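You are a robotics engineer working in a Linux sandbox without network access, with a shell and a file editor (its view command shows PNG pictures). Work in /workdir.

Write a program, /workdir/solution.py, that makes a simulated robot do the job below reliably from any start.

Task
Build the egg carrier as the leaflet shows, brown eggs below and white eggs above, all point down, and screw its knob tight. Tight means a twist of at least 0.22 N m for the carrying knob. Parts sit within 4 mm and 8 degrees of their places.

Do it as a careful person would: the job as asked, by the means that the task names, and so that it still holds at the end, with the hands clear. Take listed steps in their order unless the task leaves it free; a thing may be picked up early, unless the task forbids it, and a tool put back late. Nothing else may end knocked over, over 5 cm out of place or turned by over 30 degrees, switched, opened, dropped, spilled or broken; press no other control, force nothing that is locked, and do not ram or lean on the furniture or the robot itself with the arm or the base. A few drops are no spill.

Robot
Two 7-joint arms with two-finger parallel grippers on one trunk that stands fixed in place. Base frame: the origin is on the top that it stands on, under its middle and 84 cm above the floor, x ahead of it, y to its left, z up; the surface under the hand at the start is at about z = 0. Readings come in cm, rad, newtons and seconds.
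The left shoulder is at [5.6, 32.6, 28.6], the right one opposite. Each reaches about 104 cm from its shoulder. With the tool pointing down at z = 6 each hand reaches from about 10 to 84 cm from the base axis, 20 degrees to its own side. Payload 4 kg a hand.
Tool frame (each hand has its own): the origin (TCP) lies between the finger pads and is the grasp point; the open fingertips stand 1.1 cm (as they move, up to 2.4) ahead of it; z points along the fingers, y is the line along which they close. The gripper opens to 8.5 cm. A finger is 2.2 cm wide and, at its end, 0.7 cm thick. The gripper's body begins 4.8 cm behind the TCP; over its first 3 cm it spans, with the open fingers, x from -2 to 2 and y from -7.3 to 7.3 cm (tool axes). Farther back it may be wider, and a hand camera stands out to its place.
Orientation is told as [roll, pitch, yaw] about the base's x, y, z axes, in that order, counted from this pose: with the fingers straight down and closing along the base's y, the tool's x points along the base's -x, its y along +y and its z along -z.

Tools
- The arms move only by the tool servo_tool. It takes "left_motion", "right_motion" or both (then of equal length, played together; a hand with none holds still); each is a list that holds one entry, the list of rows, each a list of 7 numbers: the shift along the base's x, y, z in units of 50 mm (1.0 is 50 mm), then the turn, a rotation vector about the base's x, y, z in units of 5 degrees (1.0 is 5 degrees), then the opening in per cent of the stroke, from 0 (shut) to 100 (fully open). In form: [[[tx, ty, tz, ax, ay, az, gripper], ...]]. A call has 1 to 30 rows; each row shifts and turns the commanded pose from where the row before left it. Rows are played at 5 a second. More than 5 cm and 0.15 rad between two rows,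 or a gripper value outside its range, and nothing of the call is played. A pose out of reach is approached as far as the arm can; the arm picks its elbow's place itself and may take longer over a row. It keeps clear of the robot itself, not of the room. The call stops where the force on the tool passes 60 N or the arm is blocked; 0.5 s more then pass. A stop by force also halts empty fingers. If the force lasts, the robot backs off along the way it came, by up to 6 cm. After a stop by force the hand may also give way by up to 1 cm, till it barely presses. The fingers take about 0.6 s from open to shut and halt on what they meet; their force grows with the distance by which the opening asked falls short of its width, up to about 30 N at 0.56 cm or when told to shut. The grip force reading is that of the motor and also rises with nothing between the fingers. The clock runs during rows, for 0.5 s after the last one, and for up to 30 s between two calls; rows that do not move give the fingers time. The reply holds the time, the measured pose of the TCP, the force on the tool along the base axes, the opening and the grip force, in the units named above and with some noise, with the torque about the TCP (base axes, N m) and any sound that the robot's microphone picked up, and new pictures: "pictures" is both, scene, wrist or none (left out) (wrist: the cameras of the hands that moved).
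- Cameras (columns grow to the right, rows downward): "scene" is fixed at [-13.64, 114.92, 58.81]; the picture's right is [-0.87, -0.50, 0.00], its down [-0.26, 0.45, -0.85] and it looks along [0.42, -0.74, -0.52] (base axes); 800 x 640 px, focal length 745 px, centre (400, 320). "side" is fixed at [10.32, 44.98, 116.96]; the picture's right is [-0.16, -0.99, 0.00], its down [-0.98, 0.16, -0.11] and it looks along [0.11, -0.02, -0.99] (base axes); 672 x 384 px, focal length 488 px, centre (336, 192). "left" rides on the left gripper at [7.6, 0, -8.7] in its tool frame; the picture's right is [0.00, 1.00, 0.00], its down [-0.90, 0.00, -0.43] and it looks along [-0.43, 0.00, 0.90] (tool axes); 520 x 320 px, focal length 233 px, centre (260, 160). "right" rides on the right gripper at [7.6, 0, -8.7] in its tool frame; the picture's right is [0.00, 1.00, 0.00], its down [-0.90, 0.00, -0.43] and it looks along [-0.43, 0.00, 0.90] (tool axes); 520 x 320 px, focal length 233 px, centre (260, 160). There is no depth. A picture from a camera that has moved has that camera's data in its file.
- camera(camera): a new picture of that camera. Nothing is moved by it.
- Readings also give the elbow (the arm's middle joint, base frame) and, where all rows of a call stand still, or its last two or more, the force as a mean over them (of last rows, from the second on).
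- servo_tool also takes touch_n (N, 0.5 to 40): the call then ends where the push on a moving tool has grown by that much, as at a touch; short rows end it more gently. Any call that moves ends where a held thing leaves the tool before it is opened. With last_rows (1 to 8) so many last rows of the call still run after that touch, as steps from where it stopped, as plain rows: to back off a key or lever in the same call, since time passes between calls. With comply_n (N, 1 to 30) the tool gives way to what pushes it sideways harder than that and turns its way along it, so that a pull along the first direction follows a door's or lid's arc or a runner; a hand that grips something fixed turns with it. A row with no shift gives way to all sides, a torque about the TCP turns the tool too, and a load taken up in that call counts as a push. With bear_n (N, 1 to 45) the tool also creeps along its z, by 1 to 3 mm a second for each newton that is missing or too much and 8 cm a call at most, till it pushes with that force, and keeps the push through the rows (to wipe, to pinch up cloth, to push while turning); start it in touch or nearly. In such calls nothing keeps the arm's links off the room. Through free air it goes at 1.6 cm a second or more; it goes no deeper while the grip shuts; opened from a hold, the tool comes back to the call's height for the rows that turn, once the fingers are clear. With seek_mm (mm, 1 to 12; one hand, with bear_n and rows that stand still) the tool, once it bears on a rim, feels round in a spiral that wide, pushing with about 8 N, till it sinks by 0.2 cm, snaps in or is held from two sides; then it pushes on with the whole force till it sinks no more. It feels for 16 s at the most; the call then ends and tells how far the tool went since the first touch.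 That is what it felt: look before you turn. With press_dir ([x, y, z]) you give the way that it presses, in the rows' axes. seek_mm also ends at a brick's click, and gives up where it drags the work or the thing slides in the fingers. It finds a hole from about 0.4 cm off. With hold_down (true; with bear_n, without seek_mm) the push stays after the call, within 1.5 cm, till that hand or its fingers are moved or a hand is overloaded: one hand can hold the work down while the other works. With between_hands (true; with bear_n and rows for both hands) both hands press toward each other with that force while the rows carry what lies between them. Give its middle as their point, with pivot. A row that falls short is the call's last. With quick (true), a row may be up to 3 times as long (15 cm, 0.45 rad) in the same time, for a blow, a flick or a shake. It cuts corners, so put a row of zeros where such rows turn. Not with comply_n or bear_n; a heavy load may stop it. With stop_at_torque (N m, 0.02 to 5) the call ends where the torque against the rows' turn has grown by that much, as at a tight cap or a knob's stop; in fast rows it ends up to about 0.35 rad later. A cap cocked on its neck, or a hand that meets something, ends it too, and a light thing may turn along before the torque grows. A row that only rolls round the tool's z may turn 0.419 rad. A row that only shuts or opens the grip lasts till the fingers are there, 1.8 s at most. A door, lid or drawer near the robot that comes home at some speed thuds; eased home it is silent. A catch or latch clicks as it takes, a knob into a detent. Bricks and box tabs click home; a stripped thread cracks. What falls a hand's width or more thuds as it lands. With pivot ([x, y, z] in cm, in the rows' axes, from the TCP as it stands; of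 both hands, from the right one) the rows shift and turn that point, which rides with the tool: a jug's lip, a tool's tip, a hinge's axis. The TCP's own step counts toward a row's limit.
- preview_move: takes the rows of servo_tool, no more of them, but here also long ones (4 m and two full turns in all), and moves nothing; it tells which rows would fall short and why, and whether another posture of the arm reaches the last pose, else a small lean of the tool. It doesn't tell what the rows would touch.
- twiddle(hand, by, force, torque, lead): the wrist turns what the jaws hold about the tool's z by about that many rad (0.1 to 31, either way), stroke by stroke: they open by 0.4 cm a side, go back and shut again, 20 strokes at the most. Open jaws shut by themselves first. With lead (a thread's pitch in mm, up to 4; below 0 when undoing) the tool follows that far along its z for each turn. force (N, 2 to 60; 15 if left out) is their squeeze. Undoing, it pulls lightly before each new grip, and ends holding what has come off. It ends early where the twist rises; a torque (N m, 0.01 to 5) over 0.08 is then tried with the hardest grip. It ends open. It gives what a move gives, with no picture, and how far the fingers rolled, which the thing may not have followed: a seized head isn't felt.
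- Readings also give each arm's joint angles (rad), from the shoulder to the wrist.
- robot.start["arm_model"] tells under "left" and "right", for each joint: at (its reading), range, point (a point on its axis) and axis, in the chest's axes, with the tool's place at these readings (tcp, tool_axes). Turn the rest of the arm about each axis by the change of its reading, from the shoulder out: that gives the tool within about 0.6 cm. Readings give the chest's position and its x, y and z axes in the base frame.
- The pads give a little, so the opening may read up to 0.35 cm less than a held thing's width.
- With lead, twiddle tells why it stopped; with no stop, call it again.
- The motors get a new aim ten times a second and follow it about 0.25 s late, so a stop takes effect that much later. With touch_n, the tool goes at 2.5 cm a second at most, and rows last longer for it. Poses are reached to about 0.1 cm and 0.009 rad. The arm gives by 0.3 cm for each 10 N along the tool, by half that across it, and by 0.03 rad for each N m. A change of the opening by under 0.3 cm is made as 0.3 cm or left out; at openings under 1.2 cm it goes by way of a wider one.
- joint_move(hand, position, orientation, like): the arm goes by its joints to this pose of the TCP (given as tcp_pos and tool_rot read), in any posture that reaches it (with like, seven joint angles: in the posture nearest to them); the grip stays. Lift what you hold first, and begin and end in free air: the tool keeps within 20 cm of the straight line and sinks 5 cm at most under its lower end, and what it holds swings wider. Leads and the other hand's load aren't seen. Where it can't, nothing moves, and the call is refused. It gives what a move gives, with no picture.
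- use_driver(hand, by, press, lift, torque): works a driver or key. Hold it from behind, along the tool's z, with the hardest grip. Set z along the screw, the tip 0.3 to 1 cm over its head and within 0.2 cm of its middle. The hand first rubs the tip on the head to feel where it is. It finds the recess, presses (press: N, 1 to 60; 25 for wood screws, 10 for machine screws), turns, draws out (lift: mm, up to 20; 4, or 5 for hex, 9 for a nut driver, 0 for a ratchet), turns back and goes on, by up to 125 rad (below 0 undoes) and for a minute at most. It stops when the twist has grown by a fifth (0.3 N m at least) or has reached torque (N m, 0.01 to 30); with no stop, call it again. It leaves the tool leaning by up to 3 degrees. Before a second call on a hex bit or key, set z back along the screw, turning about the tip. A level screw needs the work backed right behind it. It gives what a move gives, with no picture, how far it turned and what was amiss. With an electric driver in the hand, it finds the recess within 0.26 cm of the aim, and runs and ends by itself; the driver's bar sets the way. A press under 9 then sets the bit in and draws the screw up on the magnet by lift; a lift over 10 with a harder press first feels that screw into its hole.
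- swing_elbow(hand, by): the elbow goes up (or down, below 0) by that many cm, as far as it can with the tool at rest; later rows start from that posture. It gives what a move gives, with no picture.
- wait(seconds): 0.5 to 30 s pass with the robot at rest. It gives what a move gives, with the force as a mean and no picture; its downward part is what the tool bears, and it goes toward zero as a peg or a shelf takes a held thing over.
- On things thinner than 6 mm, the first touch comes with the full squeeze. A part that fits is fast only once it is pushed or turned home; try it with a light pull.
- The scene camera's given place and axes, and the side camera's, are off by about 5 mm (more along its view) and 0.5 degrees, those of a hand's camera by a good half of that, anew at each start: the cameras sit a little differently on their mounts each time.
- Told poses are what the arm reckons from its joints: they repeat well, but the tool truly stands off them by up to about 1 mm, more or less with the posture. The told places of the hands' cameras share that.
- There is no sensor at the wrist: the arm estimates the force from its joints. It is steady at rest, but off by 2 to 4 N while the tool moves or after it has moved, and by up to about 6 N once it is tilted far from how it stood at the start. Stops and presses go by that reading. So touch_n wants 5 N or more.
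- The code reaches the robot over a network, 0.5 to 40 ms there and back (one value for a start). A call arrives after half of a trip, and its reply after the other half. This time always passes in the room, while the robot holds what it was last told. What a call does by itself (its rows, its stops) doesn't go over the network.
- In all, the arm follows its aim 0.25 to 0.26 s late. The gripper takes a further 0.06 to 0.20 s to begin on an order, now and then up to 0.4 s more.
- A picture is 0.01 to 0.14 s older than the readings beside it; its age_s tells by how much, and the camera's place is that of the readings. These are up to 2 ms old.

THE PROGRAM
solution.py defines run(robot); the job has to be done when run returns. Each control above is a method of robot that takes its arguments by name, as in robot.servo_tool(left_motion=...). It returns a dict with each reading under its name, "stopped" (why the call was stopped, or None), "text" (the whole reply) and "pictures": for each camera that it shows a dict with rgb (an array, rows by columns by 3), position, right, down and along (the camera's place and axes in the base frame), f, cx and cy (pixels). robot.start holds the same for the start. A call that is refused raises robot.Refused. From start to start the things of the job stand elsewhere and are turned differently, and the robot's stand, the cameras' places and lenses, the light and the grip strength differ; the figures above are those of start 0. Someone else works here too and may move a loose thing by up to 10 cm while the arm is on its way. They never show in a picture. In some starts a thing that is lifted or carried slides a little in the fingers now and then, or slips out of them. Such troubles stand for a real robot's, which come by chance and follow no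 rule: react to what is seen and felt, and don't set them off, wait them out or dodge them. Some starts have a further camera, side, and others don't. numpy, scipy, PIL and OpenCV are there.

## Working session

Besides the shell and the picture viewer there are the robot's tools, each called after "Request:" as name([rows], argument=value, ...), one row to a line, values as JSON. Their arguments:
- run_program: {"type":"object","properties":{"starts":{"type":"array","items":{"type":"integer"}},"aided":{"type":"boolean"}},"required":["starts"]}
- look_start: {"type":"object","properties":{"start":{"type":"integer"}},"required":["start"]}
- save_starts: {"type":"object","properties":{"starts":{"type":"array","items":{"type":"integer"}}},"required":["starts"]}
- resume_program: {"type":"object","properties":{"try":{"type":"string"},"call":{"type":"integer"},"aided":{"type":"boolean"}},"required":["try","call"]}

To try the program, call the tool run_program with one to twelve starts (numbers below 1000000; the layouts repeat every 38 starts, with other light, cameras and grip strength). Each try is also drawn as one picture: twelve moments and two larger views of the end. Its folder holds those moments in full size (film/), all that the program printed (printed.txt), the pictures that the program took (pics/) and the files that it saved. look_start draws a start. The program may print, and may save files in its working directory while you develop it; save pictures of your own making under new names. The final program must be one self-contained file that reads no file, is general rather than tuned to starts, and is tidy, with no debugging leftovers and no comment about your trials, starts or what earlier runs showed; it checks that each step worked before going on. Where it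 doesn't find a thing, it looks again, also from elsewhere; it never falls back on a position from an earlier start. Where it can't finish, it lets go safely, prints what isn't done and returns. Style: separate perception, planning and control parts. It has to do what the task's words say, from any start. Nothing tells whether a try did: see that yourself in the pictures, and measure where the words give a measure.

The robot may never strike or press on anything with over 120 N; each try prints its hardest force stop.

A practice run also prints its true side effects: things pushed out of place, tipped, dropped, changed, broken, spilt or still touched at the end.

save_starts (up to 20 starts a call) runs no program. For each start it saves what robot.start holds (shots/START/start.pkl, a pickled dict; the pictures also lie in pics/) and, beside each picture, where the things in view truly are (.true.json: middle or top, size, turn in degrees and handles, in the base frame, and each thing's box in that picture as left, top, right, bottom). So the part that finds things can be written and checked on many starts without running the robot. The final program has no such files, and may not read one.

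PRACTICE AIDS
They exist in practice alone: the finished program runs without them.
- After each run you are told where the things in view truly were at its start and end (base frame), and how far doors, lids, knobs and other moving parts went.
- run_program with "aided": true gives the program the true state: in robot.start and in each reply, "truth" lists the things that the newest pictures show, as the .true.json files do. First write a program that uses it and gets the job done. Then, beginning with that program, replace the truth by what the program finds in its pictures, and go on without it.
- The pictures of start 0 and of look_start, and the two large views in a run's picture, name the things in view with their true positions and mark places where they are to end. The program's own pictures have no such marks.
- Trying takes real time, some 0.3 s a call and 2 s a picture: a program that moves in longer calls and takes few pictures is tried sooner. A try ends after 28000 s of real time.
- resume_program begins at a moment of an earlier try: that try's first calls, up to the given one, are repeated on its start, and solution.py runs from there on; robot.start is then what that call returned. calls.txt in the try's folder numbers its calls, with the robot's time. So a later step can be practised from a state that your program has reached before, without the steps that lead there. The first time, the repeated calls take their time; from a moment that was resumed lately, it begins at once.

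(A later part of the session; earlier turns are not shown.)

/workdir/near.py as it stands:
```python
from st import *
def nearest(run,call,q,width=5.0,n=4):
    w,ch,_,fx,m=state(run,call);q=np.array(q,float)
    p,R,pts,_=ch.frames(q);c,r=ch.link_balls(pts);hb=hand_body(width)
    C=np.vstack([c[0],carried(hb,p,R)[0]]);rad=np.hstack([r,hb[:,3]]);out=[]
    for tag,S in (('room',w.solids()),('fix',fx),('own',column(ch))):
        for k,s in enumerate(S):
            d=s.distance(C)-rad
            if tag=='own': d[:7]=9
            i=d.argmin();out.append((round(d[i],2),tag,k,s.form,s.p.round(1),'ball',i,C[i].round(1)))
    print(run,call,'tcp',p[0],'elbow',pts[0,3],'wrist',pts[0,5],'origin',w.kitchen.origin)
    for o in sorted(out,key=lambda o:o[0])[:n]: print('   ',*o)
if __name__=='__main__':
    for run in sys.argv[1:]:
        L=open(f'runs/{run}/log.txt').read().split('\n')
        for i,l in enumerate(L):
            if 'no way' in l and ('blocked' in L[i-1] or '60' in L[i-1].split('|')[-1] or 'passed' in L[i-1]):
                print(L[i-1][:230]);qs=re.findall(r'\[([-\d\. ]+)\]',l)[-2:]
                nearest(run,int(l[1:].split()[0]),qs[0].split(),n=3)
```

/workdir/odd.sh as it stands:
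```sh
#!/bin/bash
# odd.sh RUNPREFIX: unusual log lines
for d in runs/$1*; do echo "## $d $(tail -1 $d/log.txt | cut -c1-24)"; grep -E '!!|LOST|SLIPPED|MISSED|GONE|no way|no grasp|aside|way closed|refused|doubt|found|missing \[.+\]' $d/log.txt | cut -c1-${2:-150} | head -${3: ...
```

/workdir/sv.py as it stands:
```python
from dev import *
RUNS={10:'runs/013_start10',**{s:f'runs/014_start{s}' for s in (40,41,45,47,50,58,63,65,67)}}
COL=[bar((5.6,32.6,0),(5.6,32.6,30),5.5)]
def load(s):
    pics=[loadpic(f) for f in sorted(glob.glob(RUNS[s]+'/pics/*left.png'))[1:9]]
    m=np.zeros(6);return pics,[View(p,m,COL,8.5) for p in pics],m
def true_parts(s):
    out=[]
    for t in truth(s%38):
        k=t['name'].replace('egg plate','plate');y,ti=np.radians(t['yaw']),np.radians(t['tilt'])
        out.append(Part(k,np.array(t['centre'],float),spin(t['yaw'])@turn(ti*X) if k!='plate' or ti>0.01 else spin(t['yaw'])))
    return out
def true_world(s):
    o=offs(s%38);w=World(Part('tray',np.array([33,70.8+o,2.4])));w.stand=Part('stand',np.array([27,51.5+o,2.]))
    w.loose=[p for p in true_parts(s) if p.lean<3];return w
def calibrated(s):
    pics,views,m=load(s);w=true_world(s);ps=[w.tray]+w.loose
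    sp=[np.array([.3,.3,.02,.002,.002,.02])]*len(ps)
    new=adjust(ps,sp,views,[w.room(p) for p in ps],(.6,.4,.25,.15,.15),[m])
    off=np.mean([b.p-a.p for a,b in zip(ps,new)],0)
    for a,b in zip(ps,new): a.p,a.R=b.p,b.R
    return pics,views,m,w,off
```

```bash
cd /workdir && awk -F'[][ ]' '$2>=225 && $2<=365' runs/021_start128/log.txt | cut -c1-230 | grep -v 'options\|on post'
```

```text
[227 p60 t466 c56]   built brown egg [31.68 28.67  5.89] lean 4.8 (err [ 0.08 -0.03 -0.21] true 7) off [ 0.06 -0.1  -0.23] presence 0.82 10
[227 p60 t466 c56]   built brown egg [27.14 36.78  5.95] lean 4.1 (err [ 0.04 -0.02 -0.15] true 2) off [-0.04 -0.02 -0.17] presence 0.68 10
[227 p60 t466 c56]   built brown egg [26.98 26.08  5.95] lean 7.4 (err [ 0.08 -0.12 -0.15] true 2) off [-0.   -0.12 -0.18] presence 0.77 10
[234 p63 t484 c57]   built brown egg [27.01 26.06  5.98] lean 5.2 (err [ 0.11 -0.14 -0.12] true 2) off [ 0.03 -0.14 -0.15] presence 0.79 13
[234 p63 t484 c57]   built brown egg [22.43 28.88  5.96] lean 0.5 (err [ 0.03 -0.02 -0.14] true 1) off [-0.01 -0.05 -0.16] presence 0.73 13
[234 p63 t484 c57]   built brown egg [31.79 34.04  5.95] lean 2.7 (err [ 0.09 -0.06 -0.05] true 4) off [ 0.08 -0.03 -0.17] presence 0.74 13
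[234 p63 t484 c57] == PLACE long spacer [27.08 31.5   8.87]
[234 p63 t484 c62]   take long spacer [43.24  0.34  3.49] lean 0.0 (err [ 0.14 -0.16 -0.01] true 0) 4 to goal
[237 p64 t496 c62]   locate long spacer [43.16  0.49  3.5 ] lean 0.0 (err [ 0.06 -0.01 -0.  ] true 0) moved [-0.08  0.14  0.01] presence 0.9
[240 p65 t500 c62]   locate long spacer [43.18  0.45  3.5 ] lean 0.0 (err [ 0.08 -0.05 -0.  ] true 0) moved [ 0.02 -0.03  0.  ] presence 0.76
[241 p65 t501 c62]   gripped 2.0 tool lean 29.79 q [-1.66 -1.26 -1.64  2.2  -1.89  1.31  1.59]
[243 p65 t504 c62]     refused 2 [-1.58 -1.09 -1.45  2.15 -1.58  1.3   1.37] [-1.54 -1.05 -0.67  2.02 -0.26  1.62 -0.45]
[247 p66 t513 c62]   in hand long spacer [27.06 31.46 24.46] lean 0.9 (err [-0.04  0.06 -0.14] true 0) slid [-0.12 -0.04  0.13] [ 0.79 -0.19  0.07] presence 0.67 misfit 0.37
[247 p66 t513 c62]   hover tool lean 29.99 q [-1.68 -1.12 -0.99  2.02 -0.45  1.55 -1.  ]
[250 p66 t521 c62]     arm [27.16 31.15 12.28] None F [0.7, 0.6, 1.2] T [-0.37 -0.29  0.1 ] w 2.0 | None 
[251 p67 t521 c63]   in hand long spacer [27.27 30.64  9.88] lean 32.1 (err [ 0.27 -0.86  0.18] true 2) slid [-0.71 -0.   -0.83] [  1.18 -34.14   3.77] presence 0.59 misfit 0.39
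[252 p67 t523 c63]     arm [27.15 31.07 11.52] [-0.01 -0.08  0.5 ] F [-0.2, 0.0, 0.5] T [-0.22 -0.29  0.03] w 2.0 | stopped in row 10 touch, as far along as the tool got 
[253 p67 t525 c63]     arm [27.18 31.11 11.52] [ 0.02 -0.04  0.5 ] F [0.6, -0.1, 0.1] T [-0.2  -0.23  0.08] w 2.0 | stopped in row 4 touch, as far along as the tool got 
[253 p67 t525 c63]   seated 0.25 tool off plan [-0.09 -0.01 -0.1 ]
[256 p68 t528 c63]   built long spacer [27.04 31.55  8.91] lean 4.7 (err [ 0.04 -0.05  0.01] true 0) off [-0.04  0.05  0.04] presence 0.79 1
[256 p68 t528 c63] == PLACE plate [27.08 31.5  12.07]
[256 p68 t528 c64]   take plate [ 19.48 -19.94   2.48] lean 0.1 yaw 37.6 (err [ 0.08 -0.14 -0.02] true 0 yaw 37.0) 4 to goal
[260 p69 t542 c65]   locate plate [ 19.43 -19.9    2.49] lean 0.0 yaw 37.2 (err [ 0.03 -0.1  -0.01] true 0 yaw 37.0) moved [-0.05  0.04  0.01] presence 0.76
[263 p70 t547 c65]   locate plate [ 19.38 -19.95   2.48] lean 0.1 yaw 37.2 (err [-0.02 -0.15 -0.02] true 0 yaw 37.0) moved [-0.06 -0.05 -0.01] presence 0.79
[264 p70 t548 c65]   gripped 2.16 tool lean 37.59 q [-1.59 -1.1  -2.09  1.82 -1.67  1.47  2.42]
[265 p70 t549 c65]     refused 2 [-1.55 -0.98 -2.    1.79 -1.55  1.5   2.3 ] [-1.32 -0.48 -1.59  1.97 -0.94  1.94  0.42]
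[272 p71 t565 c65]   in hand plate [27.   31.42 23.65] lean 1.3 yaw 30.1 (err [-0.    0.12  0.15] true 1 yaw 30.0) slid [-0.03 -0.09 -0.13] [-0.7  -0.83  0.34] presence 0.77 misfit 0.37
[272 p71 t565 c65]   hover tool lean 38.53 q [-1.56 -0.99 -1.27  2.01 -0.28  1.42 -1.37]
[274 p71 t568 c65]     arm [27.29 30.93 24.39] [-0.   -0.03  2.26] F [0.1, -0.7, -2.2] T [ 0.07 -0.26 -0.1 ] w 2.16 | stopped in row 7 touch, as far along as the tool got 
[276 p71 t573 c65]     arm [27.21 30.98 15.03] None F [0.1, -0.6, -1.9] T [-0.08 -0.2   0.1 ] w 2.16 | None 
[277 p72 t573 c65]   in hand plate [26.98 31.59 12.68] lean 2.0 yaw 29.4 (err [-0.02  0.09  0.08] true 3 yaw 29.0) slid [-0.   -0.01  0.02] [ 0.34  0.34 -0.3 ] presence 0.82 misfit 0.31
[278 p72 t574 c65]     arm [27.24 30.96 14.58] [ 0.03 -0.02  0.4 ] F [0.7, -1.0, 0.1] T [-0.16 -0.22  0.11] w 2.16 | stopped in row 6 touch, as far along as the tool got 
[279 p72 t576 c65]     arm [27.25 30.95 14.57] [ 0.04 -0.03  0.39] F [0.9, -0.6, 0.7] T [-0.18 -0.25  0.09] w 2.16 | stopped in row 4 touch, as far along as the tool got 
[279 p72 t576 c65]   seated 0.14 tool off plan [-0.04 -0.01  0.14]
[282 p73 t579 c66]   built plate [27.05 31.52 12.2 ] lean 1.8 yaw 28.9 (err [-0.05  0.02  0.1 ] true 0 yaw 29.0) off [-0.04  0.02  0.13] presence 0.81 1
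[282 p73 t579 c67] == PLACE white egg [22.49 34.15 12.52]
[282 p73 t579 c68]   take white egg [36.07 44.85  4.61] lean 0.1 (err [0.27 0.25 0.01] true 0) 4 to goal
[286 p74 t593 c68]   locate white egg [35.84 44.61  4.57] lean 0.0 (err [ 0.04  0.01 -0.03] true 0) moved [-0.23 -0.24 -0.04] presence 0.89
[289 p75 t598 c68]   locate white egg [35.9  44.65  4.6 ] lean 0.0 (err [0.1  0.05 0.  ] true 0) moved [0.06 0.04 0.03] presence 0.82
[290 p75 t599 c68]   gripped 4.24 tool lean 37.47 q [-1.34  0.86 -0.66  2.04 -0.11  0.72  2.19]
[295 p76 t606 c68]   in hand white egg [22.48 34.1  19.58] lean 1.9 (err [-0.02 -0.1   0.08] true 0) slid [ 0.05 -0.01 -0.04] [ 1.62  0.38 -0.01] presence 0.74 misfit 0.28
[295 p76 t606 c68]   hover tool lean 37.15 q [-1.46  0.47 -1.07  2.15 -0.05  1.24  2.37]
[298 p76 t611 c68]   turned 1.08 got 1.08
[301 p77 t614 c68]   built white egg [22.31 34.2  12.24] lean 4.6 (err [-0.09 -0.    0.14] true 7) off [-0.18  0.05 -0.28] presence 0.91 1
[301 p77 t614 c68] == PLACE white egg [31.67 28.85 12.52]
[301 p77 t614 c69]   take white egg [42.1  44.84  4.59] lean 0.2 (err [ 0.3   0.14 -0.01] true 0) 4 to goal
[305 p78 t619 c69]   locate white egg [41.86 44.7   4.57] lean 0.1 (err [ 0.06  0.   -0.03] true 0) moved [-0.23 -0.14 -0.02] presence 0.9
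[305 p78 t619 c69]   GONE white egg [36.06 50.86  4.59] lean 0.1 (err [ 0.36  0.26 -0.01] true 0) 0.19
[305 p78 t619 c69]   LOST [42.1  44.84  4.59]
[313 p81 t646 c71] found 13.0 ['white egg [35.78 50.65  4.48] lean 0.1 (err [ 0.08  0.05 -0.12] true 0)'] missing []
[313 p81 t646 c71] == PLACE white egg [31.67 28.85 12.52]
[313 p81 t646 c72]   take white egg [42.1  44.84  4.59] lean 0.2 (err [ 0.3   0.14 -0.01] true 0) 4 to goal
[316 p82 t658 c72]   locate white egg [41.79 44.67  4.55] lean 0.0 (err [-0.01 -0.03 -0.05] true 0) moved [-0.3  -0.18 -0.04] presence 0.75
[319 p83 t663 c72]   locate white egg [41.83 44.62  4.55] lean 0.0 (err [ 0.03 -0.08 -0.05] true 0) moved [ 0.04 -0.05  0.  ] presence 0.57
[320 p83 t664 c72]   gripped 4.24 tool lean 22.52 q [-1.09  0.64 -0.65  2.29  0.17  0.14 -2.21]
[326 p84 t677 c73]   in hand white egg [31.63 28.68 19.51] lean 1.2 (err [ 0.13 -0.12 -0.09] true 1) slid [ 0.13  0.02 -0.05] [-0.22 -1.03 -0.01] presence 0.75 misfit 0.24
[326 p84 t677 c73]   hover tool lean 21.51 q [-0.44  0.38 -1.31  2.14  0.69  1.29  0.51]
[329 p84 t683 c73]   turned -0.81 got -0.81
[332 p85 t685 c73]   built white egg [31.82 28.72 12.57] lean 4.3 (err [ 0.12 -0.28  0.07] true 2) off [ 0.15 -0.13  0.04] presence 0.87 1
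[332 p85 t685 c73] == PLACE white egg [22.49 28.85 12.52]
[332 p85 t685 c74]   take white egg [35.78 50.65  4.48] lean 0.1 (err [ 0.08  0.15 -0.12] true 0) 4 to goal
[337 p86 t696 c74]   locate white egg [35.6  50.6   4.55] lean 0.2 (err [-0.1   0.1  -0.05] true 0) moved [-0.18 -0.05  0.08] presence 0.77
[337 p86 t696 c74]   GONE white egg [36.05 56.89  4.57] lean 0.1 (err [ 0.35  0.39 -0.03] true 0) 0.19
[337 p86 t696 c74]   GONE white egg [42.06 56.91  4.57] lean 0.1 (err [ 0.36  0.41 -0.03] true 0) 0.14
[337 p86 t696 c74]   LOST [35.78 50.65  4.48]
[343 p89 t715 c76] found 13.0 ['white egg [35.67 56.64  4.6 ] lean 0.0 (err [-0.03  0.14 -0.  ] true 0)', 'white egg [41.67 56.67  4.58] lean 0.1 (err [-0.03  0.17 -0.02] true 0)'] missing []
[343 p89 t715 c76] == PLACE white egg [22.49 28.85 12.52]
[343 p89 t715 c77]   take white egg [35.78 50.65  4.48] lean 0.1 (err [ 0.08  0.15 -0.12] true 0) 4 to goal
[345 p90 t721 c77]   locate white egg [35.56 50.61  4.57] lean 0.2 (err [-0.14  0.11 -0.03] true 0) moved [-0.22 -0.04  0.09] presence 0.77
[345 p90 t721 c77]   GONE white egg [42.07 50.86  4.57] lean 0.1 (err [ 0.37  0.36 -0.03] true 0) 0.19
[345 p90 t721 c77]   LOST [35.78 50.65  4.48]
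[351 p93 t746 c78] found 13.0 ['white egg [41.75 50.64  4.54] lean 0.0 (err [ 0.05  0.14 -0.06] true 0)'] missing []
[351 p93 t746 c78] == PLACE white egg [22.49 28.85 12.52]
[351 p93 t746 c79]   take white egg [35.78 50.65  4.48] lean 0.1 (err [ 0.08  0.15 -0.12] true 0) 4 to goal
[354 p94 t756 c79]   locate white egg [35.57 50.6   4.57] lean 0.1 (err [-0.13  0.1  -0.03] true 0) moved [-0.21 -0.05  0.1 ] presence 0.78
[357 p95 t761 c79]   locate white egg [36.03 50.89  4.53] lean 0.0 (err [ 0.33  0.39 -0.07] true 0) moved [ 0.46  0.29 -0.05] presence 0.25
[357 p95 t761 c79]   MISSED 5.24
[357 p95 t761 c79]   LOST [35.57 50.6   4.57]
[364 p98 t776 c81] found 13.0 ['white egg [35.73 50.59  4.57] lean 0.0 (err [ 0.03  0.09 -0.03] true 0)'] missing []
[364 p98 t776 c81] == PLACE white egg [22.49 28.85 12.52]
[364 p98 t776 c82]   take white egg [35.73 50.59  4.57] lean 0.0 (err [ 0.03  0.09 -0.03] true 0) 4 to goal
```

```bash
cd /workdir && cat st.py; python - <<'E'
import json
for l in open('runs/021_start128/snaps.txt'):
    s=json.loads(l)
    t=[(n,c) for n,c,_,y in s['truth'] if 'tray' in n or 'stand' in n]
    print(s['n'],s['call'],t)
E
```

```text
from sv import *
def state(run,call):
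    S=[json.loads(l) for l in open(glob.glob(f'runs/{run}/states.txt')[0])]
    s=[s for s in S if s['call']<=call][-1]
    load=lambda key:[Part(k,np.array(p),np.array(R)) for k,p,R in s[key]]
    w=World(load('fixed')[0]);w.stand,w.loose,w.built=load('fixed')[1],load('loose'),load('built')
    ch={k:Chain(s['arm_model'][k],np.array(s['chest'])) for k in ('left','right')}
    q={k:np.array(s['readings'][k+'_joint angles']) for k in ch}
    return w,ch['left'],q['left'],CAMERA_MAST+arm_solids(ch['right'],q['right']),np.array(s['mount'])
log=lambda *a:print(*a)
def picfile(run,n): return sorted(glob.glob(f'runs/{run}'+'/pics/*_left.png'))[n]
def snapinfo(run,n):
    f=f'runs/{run}'+'/snaps.txt'
    return [s for s in map(json.loads,open(f)) if s['n']==n][0] if os.path.exists(f) else None
def view(run,n,width=5.2):
    s=snapinfo(run,n);w,ch,q,fx,m=state(run,max(s['call'],first(run)) if s else 99)
    return View(loadpic(picfile(run,n)),m,fx+(arm_solids(ch,np.array(s['q']))[:-2] if s else column(ch)),s['width'] if s else width)
def first(run): return json.loads(open(glob.glob(f'runs/{run}/states.txt')[0]).readline())['call']
def crop(run,n,v,parts,room,half=60,s=3):
    im=draw(v,loadpic(picfile(run,n))['rgb'],parts,room,s);u,y=(v.project(np.mean([p.p for p in parts],0)[None])[0][0]*s).astype(int)
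    im=np.pad(im,((half*s,)*2,(half*s,)*2,(0,0)));return im[max(y,0):max(y,0)+2*half*s,max(u,0):max(u,0)+2*half*s]
1 7 []
2 10 []
3 12 []
4 14 []
5 16 []
6 18 []
7 20 []
8 24 []
9 26 []
10 28 []
11 31 []
12 34 []
13 39 []
14 43 []
15 48 []
16 52 []
17 57 []
18 62 []
19 64 []
20 66 []
21 69 []
22 72 []
23 77 []
24 83 []
25 88 []
26 90 []
27 93 []
28 98 []
29 104 []
30 107 []
31 110 []
32 116 []
33 119 []
34 125 []
35 129 []
36 132 []
37 137 []
38 142 []
39 144 []
40 147 []
41 153 []
42 158 []
43 161 []
44 164 []
45 172 []
46 177 []
47 181 []
48 184 []
49 189 []
50 195 []
51 201 []
52 203 []
53 209 []
54 211 []
55 214 []
56 216 []
57 219 []
58 223 []
59 225 []
60 227 []
61 230 []
62 232 []
63 234 []
64 237 []
65 240 []
66 247 []
67 251 []
68 256 []
69 260 []
70 263 []
71 272 []
72 277 []
73 282 []
74 286 []
75 289 []
76 295 []
77 301 []
78 305 []
79 307 []
80 311 []
81 313 []
82 316 []
83 319 []
84 326 []
85 332 []
86 337 []
87 339 []
88 341 []
89 343 []
90 345 []
91 347 []
92 349 []
93 351 []
94 354 []
95 357 []
96 360 []
97 362 []
98 364 []
99 367 []
100 370 []
101 373 []
102 375 []
103 377 []
104 380 []
105 383 []
106 386 []
107 388 []
108 390 []
109 393 []
110 396 []
111 399 []
112 401 []
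113 403 []
114 406 []
115 409 []
116 412 []
117 414 []
118 416 []
119 419 []
120 422 []
121 425 []
122 427 []
123 429 []
124 432 []
125 435 []
126 438 []
127 440 []
128 442 []
129 445 []
130 448 []
131 451 []
132 453 []
133 455 []
```

```bash
cd /workdir && python - <<'E'
import json
last=None
for l in open('runs/021_start128/snaps.txt'):
    s=json.loads(l)
    t={n:(c,tl) for n,c,tl,y in s['truth'] if 'white' in n or 'tray' in n}
    if s['n']>80: break
    print(s['n'],s['call'],[round(x,1) for x in s['p']], sorted([c[:2] for c,_ in t.values()])[:4])
E
awk -F'[][ ]' '$2>=75 && $2<=225' runs/021_start128/log.txt | cut -c1-200 | grep  'arm \|take\|grip\|!!'
```

```text
1 7 [29.7, 60.3, 31.7] [[42.0, 44.8]]
2 10 [26.4, 13.9, 31.3] [[42.0, 44.8]]
3 12 [25.5, -2.9, 33.6] [[42.0, 44.8]]
4 14 [25.0, -7.6, 31.1] [[42.0, 44.8]]
5 16 [25.0, -16.1, 33.4] [[42.0, 44.8]]
6 18 [25.5, 13.9, 31.3] [[42.0, 44.8]]
7 20 [26.4, 22.5, 33.6] [[42.0, 44.8]]
8 24 [29.7, 51.9, 25.8] [[42.0, 44.8]]
9 26 [27.1, 39.2, 19.0] [[42.0, 44.8]]
10 28 [26.6, 31.9, 21.2] [[42.0, 44.8]]
11 31 [46.6, 1.2, 11.7] [[42.0, 44.8]]
12 34 [46.2, 1.1, 4.6] [[42.0, 44.8]]
13 39 [27.3, 30.8, 25.6] [[42.0, 44.8]]
14 43 [27.3, 30.6, 6.6] [[42.0, 44.8]]
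15 48 [27.3, 30.6, 25.8] [[42.0, 44.8]]
16 52 [27.1, 26.9, 14.8] [[42.0, 44.8]]
17 57 [27.0, 36.1, 14.7] [[42.0, 44.8]]
18 62 [20.6, 4.4, 16.0] [[42.0, 44.8]]
19 64 [14.8, 8.5, 17.2] [[42.0, 44.8]]
20 66 [20.0, 11.5, 17.2] [[42.0, 44.8]]
21 69 [18.1, 9.4, 13.1] [[42.0, 44.8]]
22 72 [18.1, 9.5, 4.6] [[42.0, 44.8]]
23 77 [27.1, 30.4, 25.7] [[42.0, 44.8]]
24 83 [27.1, 30.3, 8.7] [[42.0, 44.8]]
25 88 [27.1, 30.3, 25.8] [[42.0, 44.8]]
26 90 [23.9, 45.4, 13.2] [[42.0, 44.8]]
27 93 [24.0, 45.3, 6.2] [[42.0, 44.8]]
28 98 [22.8, 34.6, 14.7] [[42.0, 44.8]]
29 104 [22.8, 34.7, 14.7] [[42.0, 44.8]]
30 107 [30.1, 45.3, 13.3] [[42.0, 44.8]]
31 110 [30.0, 45.2, 6.3] [[42.0, 44.8]]
32 116 [31.7, 28.4, 14.8] [[42.0, 44.8]]
33 119 [31.8, 28.3, 14.8] [[42.0, 44.8]]
34 125 [31.8, 28.4, 14.8] [[42.0, 44.8]]
35 129 [30.1, 51.7, 13.2] [[42.0, 44.8]]
36 132 [30.1, 51.6, 6.3] [[42.0, 44.8]]
37 137 [27.3, 37.6, 14.8] [[41.9, 44.8]]
38 142 [27.3, 37.7, 14.9] [[41.9, 44.8]]
39 144 [24.0, 51.7, 13.2] [[41.9, 44.8]]
40 147 [23.9, 51.5, 6.2] [[41.9, 44.8]]
41 153 [26.9, 25.5, 14.7] [[41.8, 44.8]]
42 158 [26.9, 25.5, 14.9] [[41.8, 44.8]]
43 161 [23.6, 57.2, 13.3] [[41.8, 44.8]]
44 164 [23.3, 57.1, 6.2] [[41.8, 44.8]]
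45 172 [22.8, 28.4, 14.8] [[41.8, 44.7]]
46 177 [22.9, 28.2, 15.0] [[41.8, 44.7]]
47 181 [29.9, 57.0, 13.4] [[41.8, 44.7]]
48 184 [29.5, 56.8, 6.4] [[41.8, 44.7]]
49 189 [31.6, 34.3, 14.9] [[41.8, 44.7]]
50 195 [31.8, 34.3, 15.0] [[41.8, 44.7]]
51 201 [27.1, 27.1, 17.9] [[41.8, 44.7]]
52 203 [22.9, 24.4, 21.6] [[41.8, 44.7]]
53 209 [21.2, 41.6, 18.9] [[41.8, 44.7]]
54 211 [27.1, 40.6, 14.4] [[41.8, 44.7]]
55 214 [24.3, 37.3, 14.6] [[41.8, 44.7]]
56 216 [22.5, 41.5, 16.6] [[41.8, 44.7]]
57 219 [24.1, 33.4, 19.0] [[41.8, 44.7]]
58 223 [32.2, 27.7, 13.4] [[41.8, 44.7]]
59 225 [31.6, 21.5, 16.6] [[41.8, 44.7]]
60 227 [31.6, 19.6, 14.6] [[41.8, 44.7]]
61 230 [27.6, 25.1, 13.3] [[41.8, 44.7]]
62 232 [23.3, 19.9, 16.6] [[41.8, 44.7]]
63 234 [27.0, 24.7, 15.2] [[41.8, 44.7]]
64 237 [42.9, 0.6, 13.1] [[41.8, 44.7]]
65 240 [42.9, 0.8, 6.1] [[41.8, 44.7]]
66 247 [27.2, 31.1, 27.2] [[41.8, 44.7]]
67 251 [27.2, 31.1, 12.3] [[41.8, 44.7]]
68 256 [27.2, 31.2, 27.3] [[41.8, 44.7]]
69 260 [19.8, -19.5, 12.0] [[41.8, 44.7]]
70 263 [19.8, -19.4, 4.9] [[41.8, 44.7]]
71 272 [27.2, 30.9, 26.0] [[41.8, 44.7]]
72 277 [27.2, 31.0, 15.0] [[41.8, 44.7]]
73 282 [27.3, 31.0, 26.0] [[41.8, 44.7]]
74 286 [36.0, 45.4, 13.2] [[41.8, 44.7]]
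75 289 [35.7, 45.2, 6.2] [[41.8, 44.7]]
76 295 [22.7, 34.6, 21.1] [[41.8, 44.7]]
77 301 [22.7, 34.8, 21.0] [[41.8, 44.7]]
78 305 [41.9, 45.2, 13.2] [[41.8, 44.7]]
79 307 [36.8, 54.7, 15.2] [[41.8, 44.7]]
80 311 [37.8, 36.5, 24.1] [[41.8, 44.7]]
[79 p23 t200 c38]     arm [27.03 30.45 23.59] [-0.03 -0.01  1.66] F [-0.4, -2.8, -2.4] T [ 0.02 -0.45 -0.06] w 2.2 | stopped in row 9 touch, as far along as the tool got 
[80 p23 t203 c38]     arm [27.08 30.34 22.07] [ 0.02 -0.12  0.14] F [-0.2, -1.0, -1.3] T [-0.26 -0.42  0.08] w 2.2 | stopped in row 8 touch, as far along as the tool got 
[82 p23 t207 c38]     arm [27.13 30.29  8.72] None F [2.4, -5.9, 2.2] T [-0.12 -0.13  0.23] w 2.2 | None 
[84 p24 t210 c38]     arm [27.14 30.28  7.68] [ 0.01 -0.01  0.17] F [-2.2, -4.0, 0.0] T [-0.1  -0.51 -0.21] w 2.16 | stopped in row 10 touch, as far along as the tool got 
[85 p24 t212 c38]     arm [27.14 30.26  7.68] [ 0.01 -0.03  0.17] F [-1.6, -2.4, -0.1] T [ 0.04 -0.5  -0.33] w 2.16 | stopped in row 3 touch, as far along as the tool got 
[88 p25 t216 c40]   take brown egg [24.05 44.84  4.59] lean 0.1 (err [ 0.05  0.04 -0.01] true 0) 4 to goal
[94 p27 t229 c41]   gripped 4.24 tool lean 37.59 q [ 1.12 -1.61  1.5   2.27  0.98  1.34  1.1 ]
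[104 p29 t241 c42]   take brown egg [30.07 44.85  4.59] lean 0.2 (err [ 0.07  0.05 -0.01] true 0) 4 to goal
[111 p31 t252 c42]   gripped 4.28 tool lean 30.2 q [ 1.45 -1.55  1.47  2.15  1.03  1.41  1.13]
[125 p34 t277 c44]   take brown egg [30.07 50.85  4.61] lean 0.0 (err [0.07 0.05 0.01] true 0) 4 to goal
[133 p36 t290 c44]   gripped 4.28 tool lean 30.02 q [ 1.39 -1.29  1.75  1.99  0.83  1.24 -1.59]
[142 p38 t302 c46]   take brown egg [24.06 50.85  4.6 ] lean 0.0 (err [0.16 0.05 0.  ] true 0) 4 to goal
[148 p40 t310 c46]   gripped 4.24 tool lean 37.7 q [ 1.22 -1.57  1.55  2.    0.9   1.54 -1.64]
[158 p42 t330 c47]   take brown egg [24.01 56.87  4.6 ] lean 0.0 (err [0.21 0.07 0.  ] true 0) 4 to goal
[165 p44 t345 c48]   gripped 4.24 tool lean 30.08 q [-0.9   0.72  0.7   2.18 -0.96  1.09 -0.03]
[177 p46 t367 c49]   take brown egg [30.04 56.88  4.58] lean 0.0 (err [ 0.24  0.18 -0.02] true 0) 4 to goal
[185 p48 t382 c50]   gripped 4.28 tool lean 15.18 q [-0.48  0.64  0.77  2.19 -0.96  0.85 -0.39]
```

```bash
cd /workdir && ls runs/021_start128 | head -20; for r in 021_start124 021_start146 021_start123 021_start115 021_start121 021_start126; do ./odd.sh $r 200 40; done
```

```text
calls.txt
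film
film.png
log.txt
pics
printed.txt
snaps.txt
solution.py
states.txt
## runs/021_start124 [727 p195 t1708 c204]   
[28 p10 t80 c33] doubt short spacer [15.73 16.7   1.  ] lean 90.0 (err [-0.17  0.    0.  ] true 90) 0.46
[50 p18 t173 c60]   no way None [-0.25  1.41 -1.78  2.24  0.84  1.41  1.15] [ 1.13  0.59  0.    1.91  0.5   1.02 -2.53]
[52 p18 t187 c63]     refused 2 [-1.14  0.6  -1.63  2.37  0.81  0.05  0.19] [ 0.34  0.54 -1.02  1.94  0.85  1.1  -1.17]
[84 p25 t286 c82]   !!TEXT the left tool went since the first touch: [-0.06, -0.14, -7.67]
[378 p101 t828 c136]   !!TEXT the left tool went since the first touch: [0.04, 0.18, -1.22]
[417 p110 t902 c142]   SLIPPED [35.69 45.33 13.32] 3.81 stopped in row 5 (left hand): the held thing left the tool; the commanded pose is now the measured one
[417 p110 t902 c142]   LOST [35.69 45.33 13.32]
[427 p113 t925 c144] found 13.0 ['white egg [35.68 44.58  4.75] lean 24.4 (err [-0.02 -0.02  0.05] true 18)'] missing []
[435 p115 t942 c146]   MISSED 5.2
[435 p115 t942 c146]   LOST [35.81 50.61  4.68]
[442 p118 t963 c148] found 13.0 ['white egg [35.78 50.74  4.75] lean 0.1 (err [-0.02  0.04  0.15] true 0)'] missing []
[658 p177 t1396 c191]   SLIPPED [42.28 28.44  9.9 ] 0.0 stopped in row 4 (left hand): the held thing left the tool; the commanded pose is now the measured one
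[658 p177 t1396 c191]   LOST [42.28 28.44  9.9 ]
[668 p180 t1418 c194] found 13.0 ['lid [42.18 29.05  2.52] lean 0.0 yaw 5.1'] missing []
## runs/021_start146 [473 p118 t1129 c101]   
[34 p12 t112 c39]     refused 2 [ 1.01  0.68  0.01  2.3  -1.66 -0.91  0.21] [-0.68  0.16 -0.77  2.38  2.1  -0.36 -0.14]
[35 p12 t119 c39]     refused 1 [ 0.17  0.41 -0.37  2.34  0.23 -0.64  0.03] [-0.68  0.16 -0.77  2.38  2.1  -0.36 -0.14]
[82 p22 t206 c43]     refused 2 [-1.21  1.12 -1.56  2.33  0.42  1.1   1.37] [-1.84 -1.19 -1.53  2.26 -0.45  1.14 -1.42]
[82 p22 t206 c43]     refused 1 [-1.21  1.12 -1.56  2.33  0.42  1.1   1.37] [-1.52 -0.03 -1.54  2.3  -0.01  1.12 -0.02]
[83 p22 t209 c43]     refused 0 [-1.37  0.54 -1.55  2.31  0.2   1.11  0.69] [-1.52 -0.03 -1.54  2.3  -0.01  1.12 -0.02]
[85 p22 t220 c43]     refused 1 [-1.4   0.11 -1.55  2.29  0.1   1.12 -0.24] [-1.84 -1.19 -1.53  2.26 -0.45  1.14 -1.42]
[85 p22 t220 c43]     refused 0 [-1.4   0.11 -1.55  2.29  0.1   1.12 -0.24] [-1.62 -0.54 -1.54  2.28 -0.18  1.13 -0.83]
[87 p22 t233 c44]     refused 0 [-0.49  0.25 -1.05  2.28  0.37  1.2  -1.89] [-1.84 -1.19 -1.53  2.26 -0.45  1.14 -1.42]
[87 p22 t233 c44]   no way 3 [-0.49  0.25 -1.05  2.28  0.37  1.2  -1.89] [-1.84 -1.19 -1.53  2.26 -0.45  1.14 -1.42]
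[87 p22 t233 c44]     refused 2 [-0.49  0.25 -1.05  2.28  0.37  1.2  -1.89] [-1.84 -1.19 -1.53  2.26 -0.45  1.14 -1.42]
[206 p51 t438 c61]     refused 2 [ 0.83  0.62 -0.59  1.9   1.28  1.25  0.67] [-0.26 -0.47 -0.2   2.02 -0.33  1.27 -0.09]
[214 p52 t461 c62]   !!TEXT the left tool went since the first touch: [0.06, -0.25, -4.73]
[308 p76 t624 c74]   MISSED 5.24
[308 p76 t624 c74]   LOST [42.21 55.1   4.64]
[316 p79 t650 c76] found 13.0 ['white egg [42.19 55.11  4.7 ] lean 0.1 (err [-0.01  0.01  0.1 ] true 0)'] missing []
[405 p101 t823 c91]   !!TEXT the left tool went since the first touch: [0.06, -0.19, -7.54]
## runs/021_start123 [557 p146 t1241 c117]   
[53 p16 t150 c35]   !!TEXT the left tool went since the first touch: [-0.07, 0.06, -7.01]
[163 p43 t324 c47]   SLIPPED [24.23 76.68 13.22] 3.89 stopped in row 5 (left hand): the held thing left the tool; the commanded pose is now the measured one
[163 p43 t324 c47]   LOST [24.23 76.68 13.22]
[171 p46 t337 c48] found 13.0 ['brown egg [24.05 76.73  4.66] lean 0.1 (err [ 0.05 -0.07  0.06] true 6)'] missing []
[260 p69 t506 c63]     refused 2 [-2.22 -0.97 -1.32  2.27 -0.43  1.45  0.68] [-2.37  0.44 -1.14  2.09 -0.4   1.13 -1.08]
[261 p69 t510 c63]     refused 1 [-2.27 -0.24 -1.24  2.18 -0.39  1.28 -0.24] [-2.37  0.44 -1.14  2.09 -0.4   1.13 -1.08]
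[274 p72 t534 c63]   !!TEXT the left tool went since the first touch: [0.36, -0.21, -6.64]
[289 p76 t557 c65]   SLIPPED [19.63 -1.83 10.25] 0.0 stopped in row 4 (left hand): the held thing left the tool; the commanded pose is now the measured one
[289 p76 t557 c65]   LOST [19.63 -1.83 10.25]
[299 p79 t581 c67] found 13.0 ['plate [19.21 -2.13  2.48] lean 0.1 yaw 37.5 (err [ 0.01 -0.03 -0.02] true 0 yaw 38.0)'] missing []
[459 p120 t882 c99]   !!TEXT the left tool went since the first touch: [0.23, -0.36, -5.38]
[503 p131 t959 c109]   aside knob [32.09 14.93  3.2 ] lean 0.1
## runs/021_start115 [528 p131 t1209 c114]   
[161 p41 t334 c50]     refused 2 [-1.34  0.45  0.06  2.11 -0.55  0.97 -0.56] [-1.57 -0.94 -1.3   2.12 -0.53  1.5   1.49]
[290 p73 t572 c72]     refused 2 [-1.29  0.52 -0.92  2.2   0.19  0.39  0.85] [-1.48 -0.23 -1.46  2.23 -0.37  0.85 -0.67]
[385 p96 t764 c90]     refused 2 [-1.44  1.2  -1.42  2.08 -1.53 -0.62  2.69] [-2.44 -0.19 -0.21  2.43 -0.68  0.81  1.57]
[385 p96 t764 c90]     refused 1 [-1.44  1.2  -1.42  2.08 -1.53 -0.62  2.69] [-1.94  0.51 -0.81  2.25 -1.11  0.09  2.13]
[388 p96 t772 c90]     refused 2 [-2.47 -0.19 -0.23  2.43 -0.69  0.81  1.58] [-0.09  0.06 -0.96  2.17 -0.81  0.55  0.37]
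## runs/021_start121 [528 p136 t1283 c128]   
[33 p12 t124 c35]   MISSED 0.0
[33 p12 t124 c35]   LOST [19.16 24.25  2.4 ]
[43 p15 t148 c37] found 13.0 ['short spacer [20.79 19.05  2.4 ] lean 0.0 (err [ 0.09 -0.05  0.  ] true 0)'] missing []
[61 p19 t189 c41]   !!TEXT the left tool went since the first touch: [-0.16, 0.08, -7.83]
[69 p21 t206 c42]     refused 2 [-0.3  -0.18  0.27  1.74 -0.27  1.57 -0.61] [ 0.4  -0.62  0.25  1.54 -1.35  1.81 -0.42]
[81 p23 t230 c43]     refused 2 [ 0.7  -0.09  0.26  2.03  0.02  1.43 -0.57] [ 0.77 -1.07  1.37  2.05  0.3   1.17 -1.89]
[263 p71 t581 c77]   !!TEXT the left tool went since the first touch: [0.45, -0.42, -1.89]
[454 p118 t968 c117]     refused 2 [-1.62 -1.09 -1.51  2.11 -0.92  1.71  0.56] [-1.85  0.3  -1.53  2.36 -0.56  1.43 -0.5 ]
## runs/021_start126 [570 p150 t1326 c131]   
[58 p17 t151 c38]   SLIPPED [24.59 15.24 12.95] 0.0 stopped (left hand): the held thing left the tool; the commanded pose is now the measured one
[58 p17 t151 c38]   LOST [24.59 15.24 12.95]
[64 p20 t164 c39] found 13.0 ['plate [24.17 15.6   2.49] lean 0.0 yaw 2.3 (err [ 0.07  0.   -0.01] true 0 yaw 2.0)'] missing []
[111 p31 t248 c46]   SLIPPED [29.78 54.91 13.55] 3.89 stopped in row 5 (left hand): the held thing left the tool; the commanded pose is now the measured one
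[111 p31 t248 c46]   LOST [29.78 54.91 13.55]
[119 p34 t268 c47] found 13.0 ['brown egg [29.99 54.82  4.69] lean 0.1 (err [-0.01  0.02  0.09] true 4)'] missing []
[158 p44 t329 c52]   SLIPPED [23.79 61.1  13.47] 3.76 stopped in row 5 (left hand): the held thing left the tool; the commanded pose is now the measured one
[158 p44 t329 c52]   LOST [23.79 61.1  13.47]
[166 p47 t352 c53] found 13.0 ['brown egg [23.94 60.8   4.65] lean 0.0 (err [0.04 0.   0.05] true 6)'] missing []
[291 p81 t600 c72]   !!TEXT the left tool went since the first touch: [-0.13, -0.53, -4.19]
[334 p92 t672 c79]     refused 2 [ 1.66 -0.93  1.17  2.22  0.56  1.54 -1.25] [ 1.27 -1.2   0.92  2.16  0.37  1.8  -0.93]
[335 p92 t675 c79]     refused 1 [ 1.43 -1.02  1.07  2.19  0.46  1.64 -1.03] [ 1.27 -1.2   0.92  2.16  0.37  1.8  -0.93]
[336 p92 t676 c79]     refused 0 [ 1.32 -1.06  1.03  2.18  0.41  1.69 -0.92] [ 1.27 -1.2   0.92  2.16  0.37  1.8  -0.93]
[475 p127 t971 c111]   SLIPPED [37.16 -6.34 11.09] 0.0 stopped in row 5 (left hand): the held thing left the tool; the commanded pose is now the measured one
[475 p127 t971 c111]   LOST [37.16 -6.34 11.09]
[484 p130 t996 c113] found 13.0 ['long spacer [37.23 -6.79  3.49] lean 0.0'] missing []
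[536 p142 t1089 c128]     refused 2 [ 1.62  0.89  1.16  1.77 -1.11  0.76 -2.65] [ 1.8  -0.13  1.64  2.32 -1.05  1.54 -1.19]
[539 p142 t1098 c128]     refused 2 [ 1.33 -0.18  1.57  2.22 -0.66  1.47 -0.92] [ 0.56  0.23  1.52  2.04 -0.28  1.64 -0.36]
```

```bash
cd /workdir && awk -F'[][ ]' '$2>=484 && $2<=530' runs/021_start123/log.txt | cut -c1-230 | grep -v 'options\|on post'; echo; awk -F'[][ ]' '$2>=300 && $2<=309' runs/021_start146/log.txt | cut -c1-230; echo;  awk -F'[][ ]' '$2>=428 && $2<=436' runs/021_start124/log.txt | cut -c1-230
```

```text
[486 p127 t925 c105]   built lid [27.02 51.43 18.42] lean 0.2 yaw 31.4 off [ 0.   -0.01 -0.12] presence 0.78 1
[486 p127 t925 c105] == PLACE knob [27.02 51.44 22.19]
[486 p127 t925 c108]   take knob [22.43 11.29  3.21] lean 0.0 4 to goal
[491 p128 t941 c108]   locate knob [22.43 11.3   3.2 ] lean 0.0 moved [ 0.    0.01 -0.01] presence 0.53
[494 p129 t946 c108]   locate knob [22.46 11.29  3.19] lean 0.0 moved [ 0.03 -0.02 -0.  ] presence 0.61
[495 p129 t947 c108]   gripped 3.52 tool lean 7.51 q [ 0.3   0.63 -0.73  2.28  0.62  0.56 -1.25]
[500 p130 t956 c109]   in hand knob [26.91 51.41 24.36] lean 2.0 slid [-0.14  0.03  0.02] [-0.89 -1.6  -4.28] presence 0.41 misfit 0.66
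[503 p131 t959 c109]   in hand knob [26.95 51.39 24.33] lean 1.7 slid [-0.14  0.01  0.03] [-0.56 -1.63 -3.29] presence 0.41 misfit 0.65
[503 p131 t959 c109]   aside knob [32.09 14.93  3.2 ] lean 0.1
[508 p132 t967 c110]   in hand knob [32.22 15.16  9.84] lean 0.6 slid [-0.23 -0.04  0.44] [ 0.31 -0.39  0.26] presence 0.71 misfit 0.37
[511 p133 t969 c110]   in hand knob [32.11 14.94 10.3 ] lean 0.2 slid [ 0.02 -0.02  0.02] [ 0.15  0.08 -0.11] presence 0.7 misfit 0.37
[511 p133 t969 c110]   hover tool lean 7.29 q [ 0.04  0.5  -0.93  2.13  0.67  0.89  0.53]
[521 p136 t995 c111]   examined knob [32.04 14.68  3.19] lean 0.0 was [32.09 14.93  3.2 ] 0.14 presence 0.79 misfit 0.42
[521 p136 t995 c111] == PLACE knob [27.02 51.44 22.19]
[521 p136 t995 c114]   take knob [32.04 14.68  3.19] lean 0.0 4 to goal
[523 p137 t1000 c114]   locate knob [32.03 14.75  3.2 ] lean 0.0 moved [-0.    0.07  0.01] presence 0.79
[526 p138 t1005 c114]   locate knob [32.02 14.74  3.19] lean 0.0 moved [-0.02 -0.01 -0.  ] presence 0.69
[527 p138 t1006 c114]   gripped 3.52 tool lean 15.13 q [ 0.37  0.68 -0.73  2.26  1.13  0.78  0.36]

[302 p74 t615 c73]   built white egg [26.98 47.   12.54] lean 4.2 (err [0.08 0.2  0.24] true 1) off [-0.03  0.1  -0.03] presence 0.93 1
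[302 p74 t615 c73] == PLACE white egg [27.01 36.29 12.57]
[302 p74 t615 c74]   options [3.3]
[302 p74 t615 c74]   take white egg [42.02 54.86  4.68] lean 0.1 (err [-0.18 -0.24  0.08] true 0) 4 to goal
[305 p75 t618 c74]   locate white egg [42.21 55.1   4.64] lean 0.1 (err [ 0.01 -0.    0.04] true 0) moved [ 0.19  0.24 -0.04] presence 0.83
[308 p76 t624 c74]   locate white egg [42.14 54.94  4.62] lean 0.0 (err [-0.06 -0.16  0.02] true 0) moved [-0.07 -0.16 -0.02] presence 0.39
[308 p76 t624 c74]   MISSED 5.24
[308 p76 t624 c74]   LOST [42.21 55.1   4.64]

[432 p114 t937 c146]   locate white egg [35.81 50.61  4.68] lean 0.0 (err [ 0.01 -0.09  0.08] true 0) moved [-0.13 -0.18  0.01] presence 0.77
[435 p115 t942 c146]   locate white egg [36.04 50.85  4.63] lean 0.0 (err [0.24 0.15 0.03] true 0) moved [ 0.23  0.24 -0.05] presence 0.23
[435 p115 t942 c146]   MISSED 5.2
[435 p115 t942 c146]   LOST [35.81 50.61  4.68]
```

```bash
cd /workdir && sed -n 55,66p runs/021_start114/calls.txt | cut -c1-260; cat t28.py; cat t25.py
```

```text
55 167.5 s camera
56 170.1 s servo_tool
57 171.5 s servo_tool
58 172.6 s servo_tool
59 175.9 s servo_tool
60 175.9 s camera
61 181.3 s joint_move
62 185.4 s joint_move
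63 189.9 s joint_move
64 193.0 s joint_move
65 196.0 s joint_move
66 197.7 s joint_move
from t25 import *
def roomgaps(w,ch,a,b,width=5):
    L=np.linspace(a,b,40);p,R,pts,_=ch.frames(L);c,r=ch.link_balls(pts);hb=hand_body(width);H=carried(hb,p,R);k=w.kitchen
    out=[]
    for S in ([k.mat,k.counter],k.walls,k.clutter+[k.leaflet],[s for x in w.parts() for s in x.solids()]):
        o=Obstacles([replace(s,berth=0) for s in S]);g=np.minimum(o.clearance(H,hb[:,3],30.),o.clearance(c,r,30.));out.append(g.min())
    Rs=turn(np.linspace(0,1,40)[:,None]*turn_between(R[0],R[-1]))@R[0]
    return np.array(out+[np.degrees(length(turn_between(R,Rs))).max(),length(p[-1]-p[0]),np.degrees(length(turn_between(R[0],R[-1]))),angle(R[:,:,2],-UP).max()-angle(R[[0,-1],:,2],-UP).max()])
print('floor walls clutter parts | rotdev dist rot overlean')
for d in sorted(glob.glob('runs/021*')):
    run=d[5:];held=False
    for l in open(d+'/log.txt'):
        held='gripped' in l or held and not('built' in l or 'SLIPP' in l or 'examined' in l or 'PLACE' in l)
        if 'refused' in l:
            call=int(l[1:].split()[0]);w,ch,q,fx,m=state(run,max(call,first(run)))
            a,b=[np.array(x.split(),float) for x in re.findall(r'\[([-\d\. ]+)\]',l)[-2:]];f=feats(ch,fx,a,b)
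            if f[0]<15 and f[3:7].min()>4.2: print(roomgaps(w,ch,a,b).round(0),'HELD' if held else '',run[-3:],call,l.split()[5],a,b)
M=[json.loads(l) for f in glob.glob('runs/017*/moves.txt') for l in open(f)]
for m in M:
    if m['text'].startswith('REF'): print(np.array(m['a']),np.array(m['b']),feats(ch,fx,np.array(m['a']),np.array(m['b'])).round(1))
from near import *
def feats(ch,fx,a,b):
    L=np.linspace(a,b,60);p,R,pts,_=ch.frames(L)
    d=unit(p[-1]-p[0]);t=np.clip((p-p[0])@d,0,length(p[-1]-p[0]));dev=length(p-p[0]-t[:,None]*d).max()
    sink=min(p[0,2],p[-1,2])-p[:,2].min();lean=angle(R[:,:,2],-UP)
    c,r=ch.link_balls(pts);hb=hand_body(8.5);H=carried(hb,p,R)
    own=Obstacles([replace(s,berth=0) for s in column(ch)]);mast=Obstacles([replace(s,berth=0) for s in fx[:3]]);oth=Obstacles([replace(s,berth=0) for s in fx[3:]])
    g=lambda o,k=0:min(o.clearance(H,hb[:,3],30.).min(),o.clearance(c[:,k:],r[k:],30.).min())
    up=(length(H[:,:,None]-c[:,None,:5])-hb[:,3:]-r[:5]).min();fore=(length(H[:,-20:,None]-c[:,None,5:8])-hb[-20:,3:]-r[5:8]).min()
    return np.array([dev,sink,lean.max(),g(own,7),g(mast),g(oth),up,fore,ch.slack(L).min(),np.abs(a-b).max(),p[:,2].min()])
if __name__=='__main__':
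  print('dev sink lean own mast other upper fore slack maxdq minz')
  w,ch,q,fx,m=state('021_start114',60)
  print(feats(ch,fx,np.array([-0.15,-0.2,0.28,1.64,-0.01,1.55,-0.7]),np.array([0.52,-0.67,0.25,1.46,-1.19,1.8,-0.48])).round(1),'SUBST')
  for d in sorted(glob.glob('runs/021*')):
    run=d[5:];w,ch,q,fx,m=state(run,9999)
    for l in open(d+'/log.txt'):
        if 'refused' in l:
            a,b=[np.array(x.split(),float) for x in re.findall(r'\[([-\d\. ]+)\]',l)[-2:]]
            print(feats(ch,fx,a,b).round(1),run[-3:],l.split()[0],l.split()[5])
```

```bash
cd /workdir && grep -E 'on post|turned|PLACE|built plate' runs/021_start131/log.txt | cut -c1-170 | head -64
```

```text
[28 p10 t78 c36] == PLACE short spacer [26.99 31.45  3.54]
[41 p15 t140 c41] == PLACE short spacer [26.99 31.45  3.54]
[65 p21 t188 c44] == PLACE plate [26.99 31.45  5.64]
[84 p26 t219 c46]   built plate [26.98 31.45  5.65] lean 0.8 yaw 30.3 (err [-0.02 -0.05 -0.05] true 0 yaw 30.0) off [-0.01  0.    0.01] presence 0.85 1
[84 p26 t219 c48] == PLACE brown egg [22.4  34.1   6.09]
[94 p29 t237 c49]   on post plate [27.   31.47  5.7 ] lean 0.3 yaw 30.1 (err [-0.   -0.03 -0.  ] true 0 yaw 30.0) misfits [0.22 0.67 0.67]
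[99 p30 t244 c49] == PLACE brown egg [31.58 28.8   6.09]
[110 p33 t267 c51]   on post plate [26.98 31.44  5.67] lean 3.3 yaw 30.1 (err [-0.02 -0.06 -0.13] true 4 yaw 30.0) misfits [0.39 0.77 0.78]
[115 p34 t274 c51] == PLACE brown egg [26.98 36.75  6.09]
[128 p37 t295 c53]   on post plate [27.   31.38  5.63] lean 0.4 yaw 30.4 (err [ 0.   -0.12 -0.07] true 0 yaw 31.0) misfits [0.35 0.35 0.79]
[133 p38 t302 c53] == PLACE brown egg [27.03 26.15  6.09]
[143 p41 t324 c54]   on post plate [27.   31.48  5.73] lean 2.5 yaw 29.9 (err [ 0.   -0.02  0.03] true 3 yaw 30.0) misfits [0.4 0.4 0.4]
[148 p42 t331 c54] == PLACE brown egg [22.4  28.8   6.09]
[161 p45 t356 c57]   on post plate [26.99 31.39  5.68] lean 0.8 yaw 29.5 (err [-0.01 -0.11 -0.02] true 0 yaw 30.0) misfits [0.36 0.87 0.85]
[166 p46 t364 c57] == PLACE brown egg [31.6  34.06  6.09]
[190 p52 t420 c68] == PLACE brown egg [31.6  34.06  6.09]
[214 p58 t480 c73]   on post plate [26.98 31.33  5.65] lean 1.0 yaw 30.9 (err [-0.02 -0.17 -0.05] true 1 yaw 31.0) misfits [0.33 0.87 0.85]
[217 p59 t482 c73]   on post plate [26.97 31.34  5.65] lean 0.9 yaw 31.0 (err [-0.03 -0.16 -0.05] true 1 yaw 31.0) misfits [0.32 0.87 0.84]
[220 p59 t488 c73]   turned -0.96 got -0.96
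[237 p64 t524 c77]   on post plate [26.99 31.41  5.64] lean 0.3 yaw 32.7 (err [-0.01 -0.09 -0.06] true 0 yaw 33.0) misfits [0.28 0.82 0.29]
[243 p67 t532 c78] == PLACE long spacer [26.99 31.45  8.84]
[266 p72 t571 c82] == PLACE plate [26.99 31.45 12.04]
[301 p80 t650 c87]   built plate [26.97 31.44 12.05] lean 1.1 yaw 30.0 (err [-0.03 -0.16 -0.05] true 0 yaw 30.0) off [-0.02 -0.    0.01] presence 0.84 1
[301 p80 t650 c88] == PLACE white egg [22.4  34.1  12.49]
[314 p83 t672 c90]   on post plate [27.02 31.45 12.08] lean 0.3 yaw 30.1 (err [ 0.02 -0.15 -0.02] true 0 yaw 30.0) misfits [0.31 0.65 0.65]
[319 p84 t679 c90] == PLACE white egg [31.59 28.81 12.49]
[332 p87 t703 c92]   on post plate [26.95 31.47 12.11] lean 3.8 yaw 29.4 (err [-0.05 -0.03 -0.09] true 4 yaw 30.0) misfits [0.29 0.74 0.73]
[337 p88 t710 c92] == PLACE white egg [22.37 28.84 12.49]
[354 p91 t740 c95]   on post plate [27.01 31.44 12.06] lean 0.4 yaw 29.4 (err [ 0.01 -0.06 -0.04] true 0 yaw 29.0) misfits [0.43 0.81 0.82]
[359 p92 t748 c95] == PLACE white egg [31.61 34.05 12.49]
[375 p95 t786 c97]   on post plate [26.95 31.37 12.12] lean 3.6 yaw 29.8 (err [-0.05 -0.13  0.02] true 4 yaw 30.0) misfits [0.3  0.75 0.82]
[380 p96 t794 c97] == PLACE white egg [27.01 36.75 12.49]
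[391 p99 t814 c98]   on post plate [27.03 31.42 12.11] lean 0.9 yaw 30.6 (err [ 0.03 -0.08  0.01] true 0 yaw 30.0) misfits [0.36 0.85 0.85]
[396 p100 t822 c98] == PLACE white egg [27.05 26.15 12.49]
[411 p103 t844 c100]   on post plate [27.03 31.44 12.07] lean 0.6 yaw 30.6 (err [ 0.03 -0.16 -0.03] true 0 yaw 31.0) misfits [0.19 0.86 0.84]
[428 p108 t888 c103]   on post plate [27.02 31.42 12.04] lean 0.1 yaw 30.5 (err [ 0.02 -0.08 -0.06] true 0 yaw 30.0) misfits [0.21 0.8  0.81]
[428 p108 t888 c103] == PLACE long spacer [26.99 31.45 15.24]
[449 p113 t925 c109] == PLACE lid [26.99 31.45 18.44]
[471 p118 t962 c114] == PLACE knob [26.99 31.45 22.08]
[513 p128 t1216 c120]   built plate [26.99 31.45  5.85] lean 0.4 yaw 32.7 (err [-0.01 -0.05  0.15] true 0 yaw 33.0) off [0.   0.01 0.21] presence 0.76 3
[513 p128 t1216 c120]   built plate [27.03 31.46 12.08] lean 0.6 yaw 29.6 (err [ 0.03 -0.04 -0.02] true 0 yaw 30.0) off [0.04 0.01 0.04] presence 0.74 3
```

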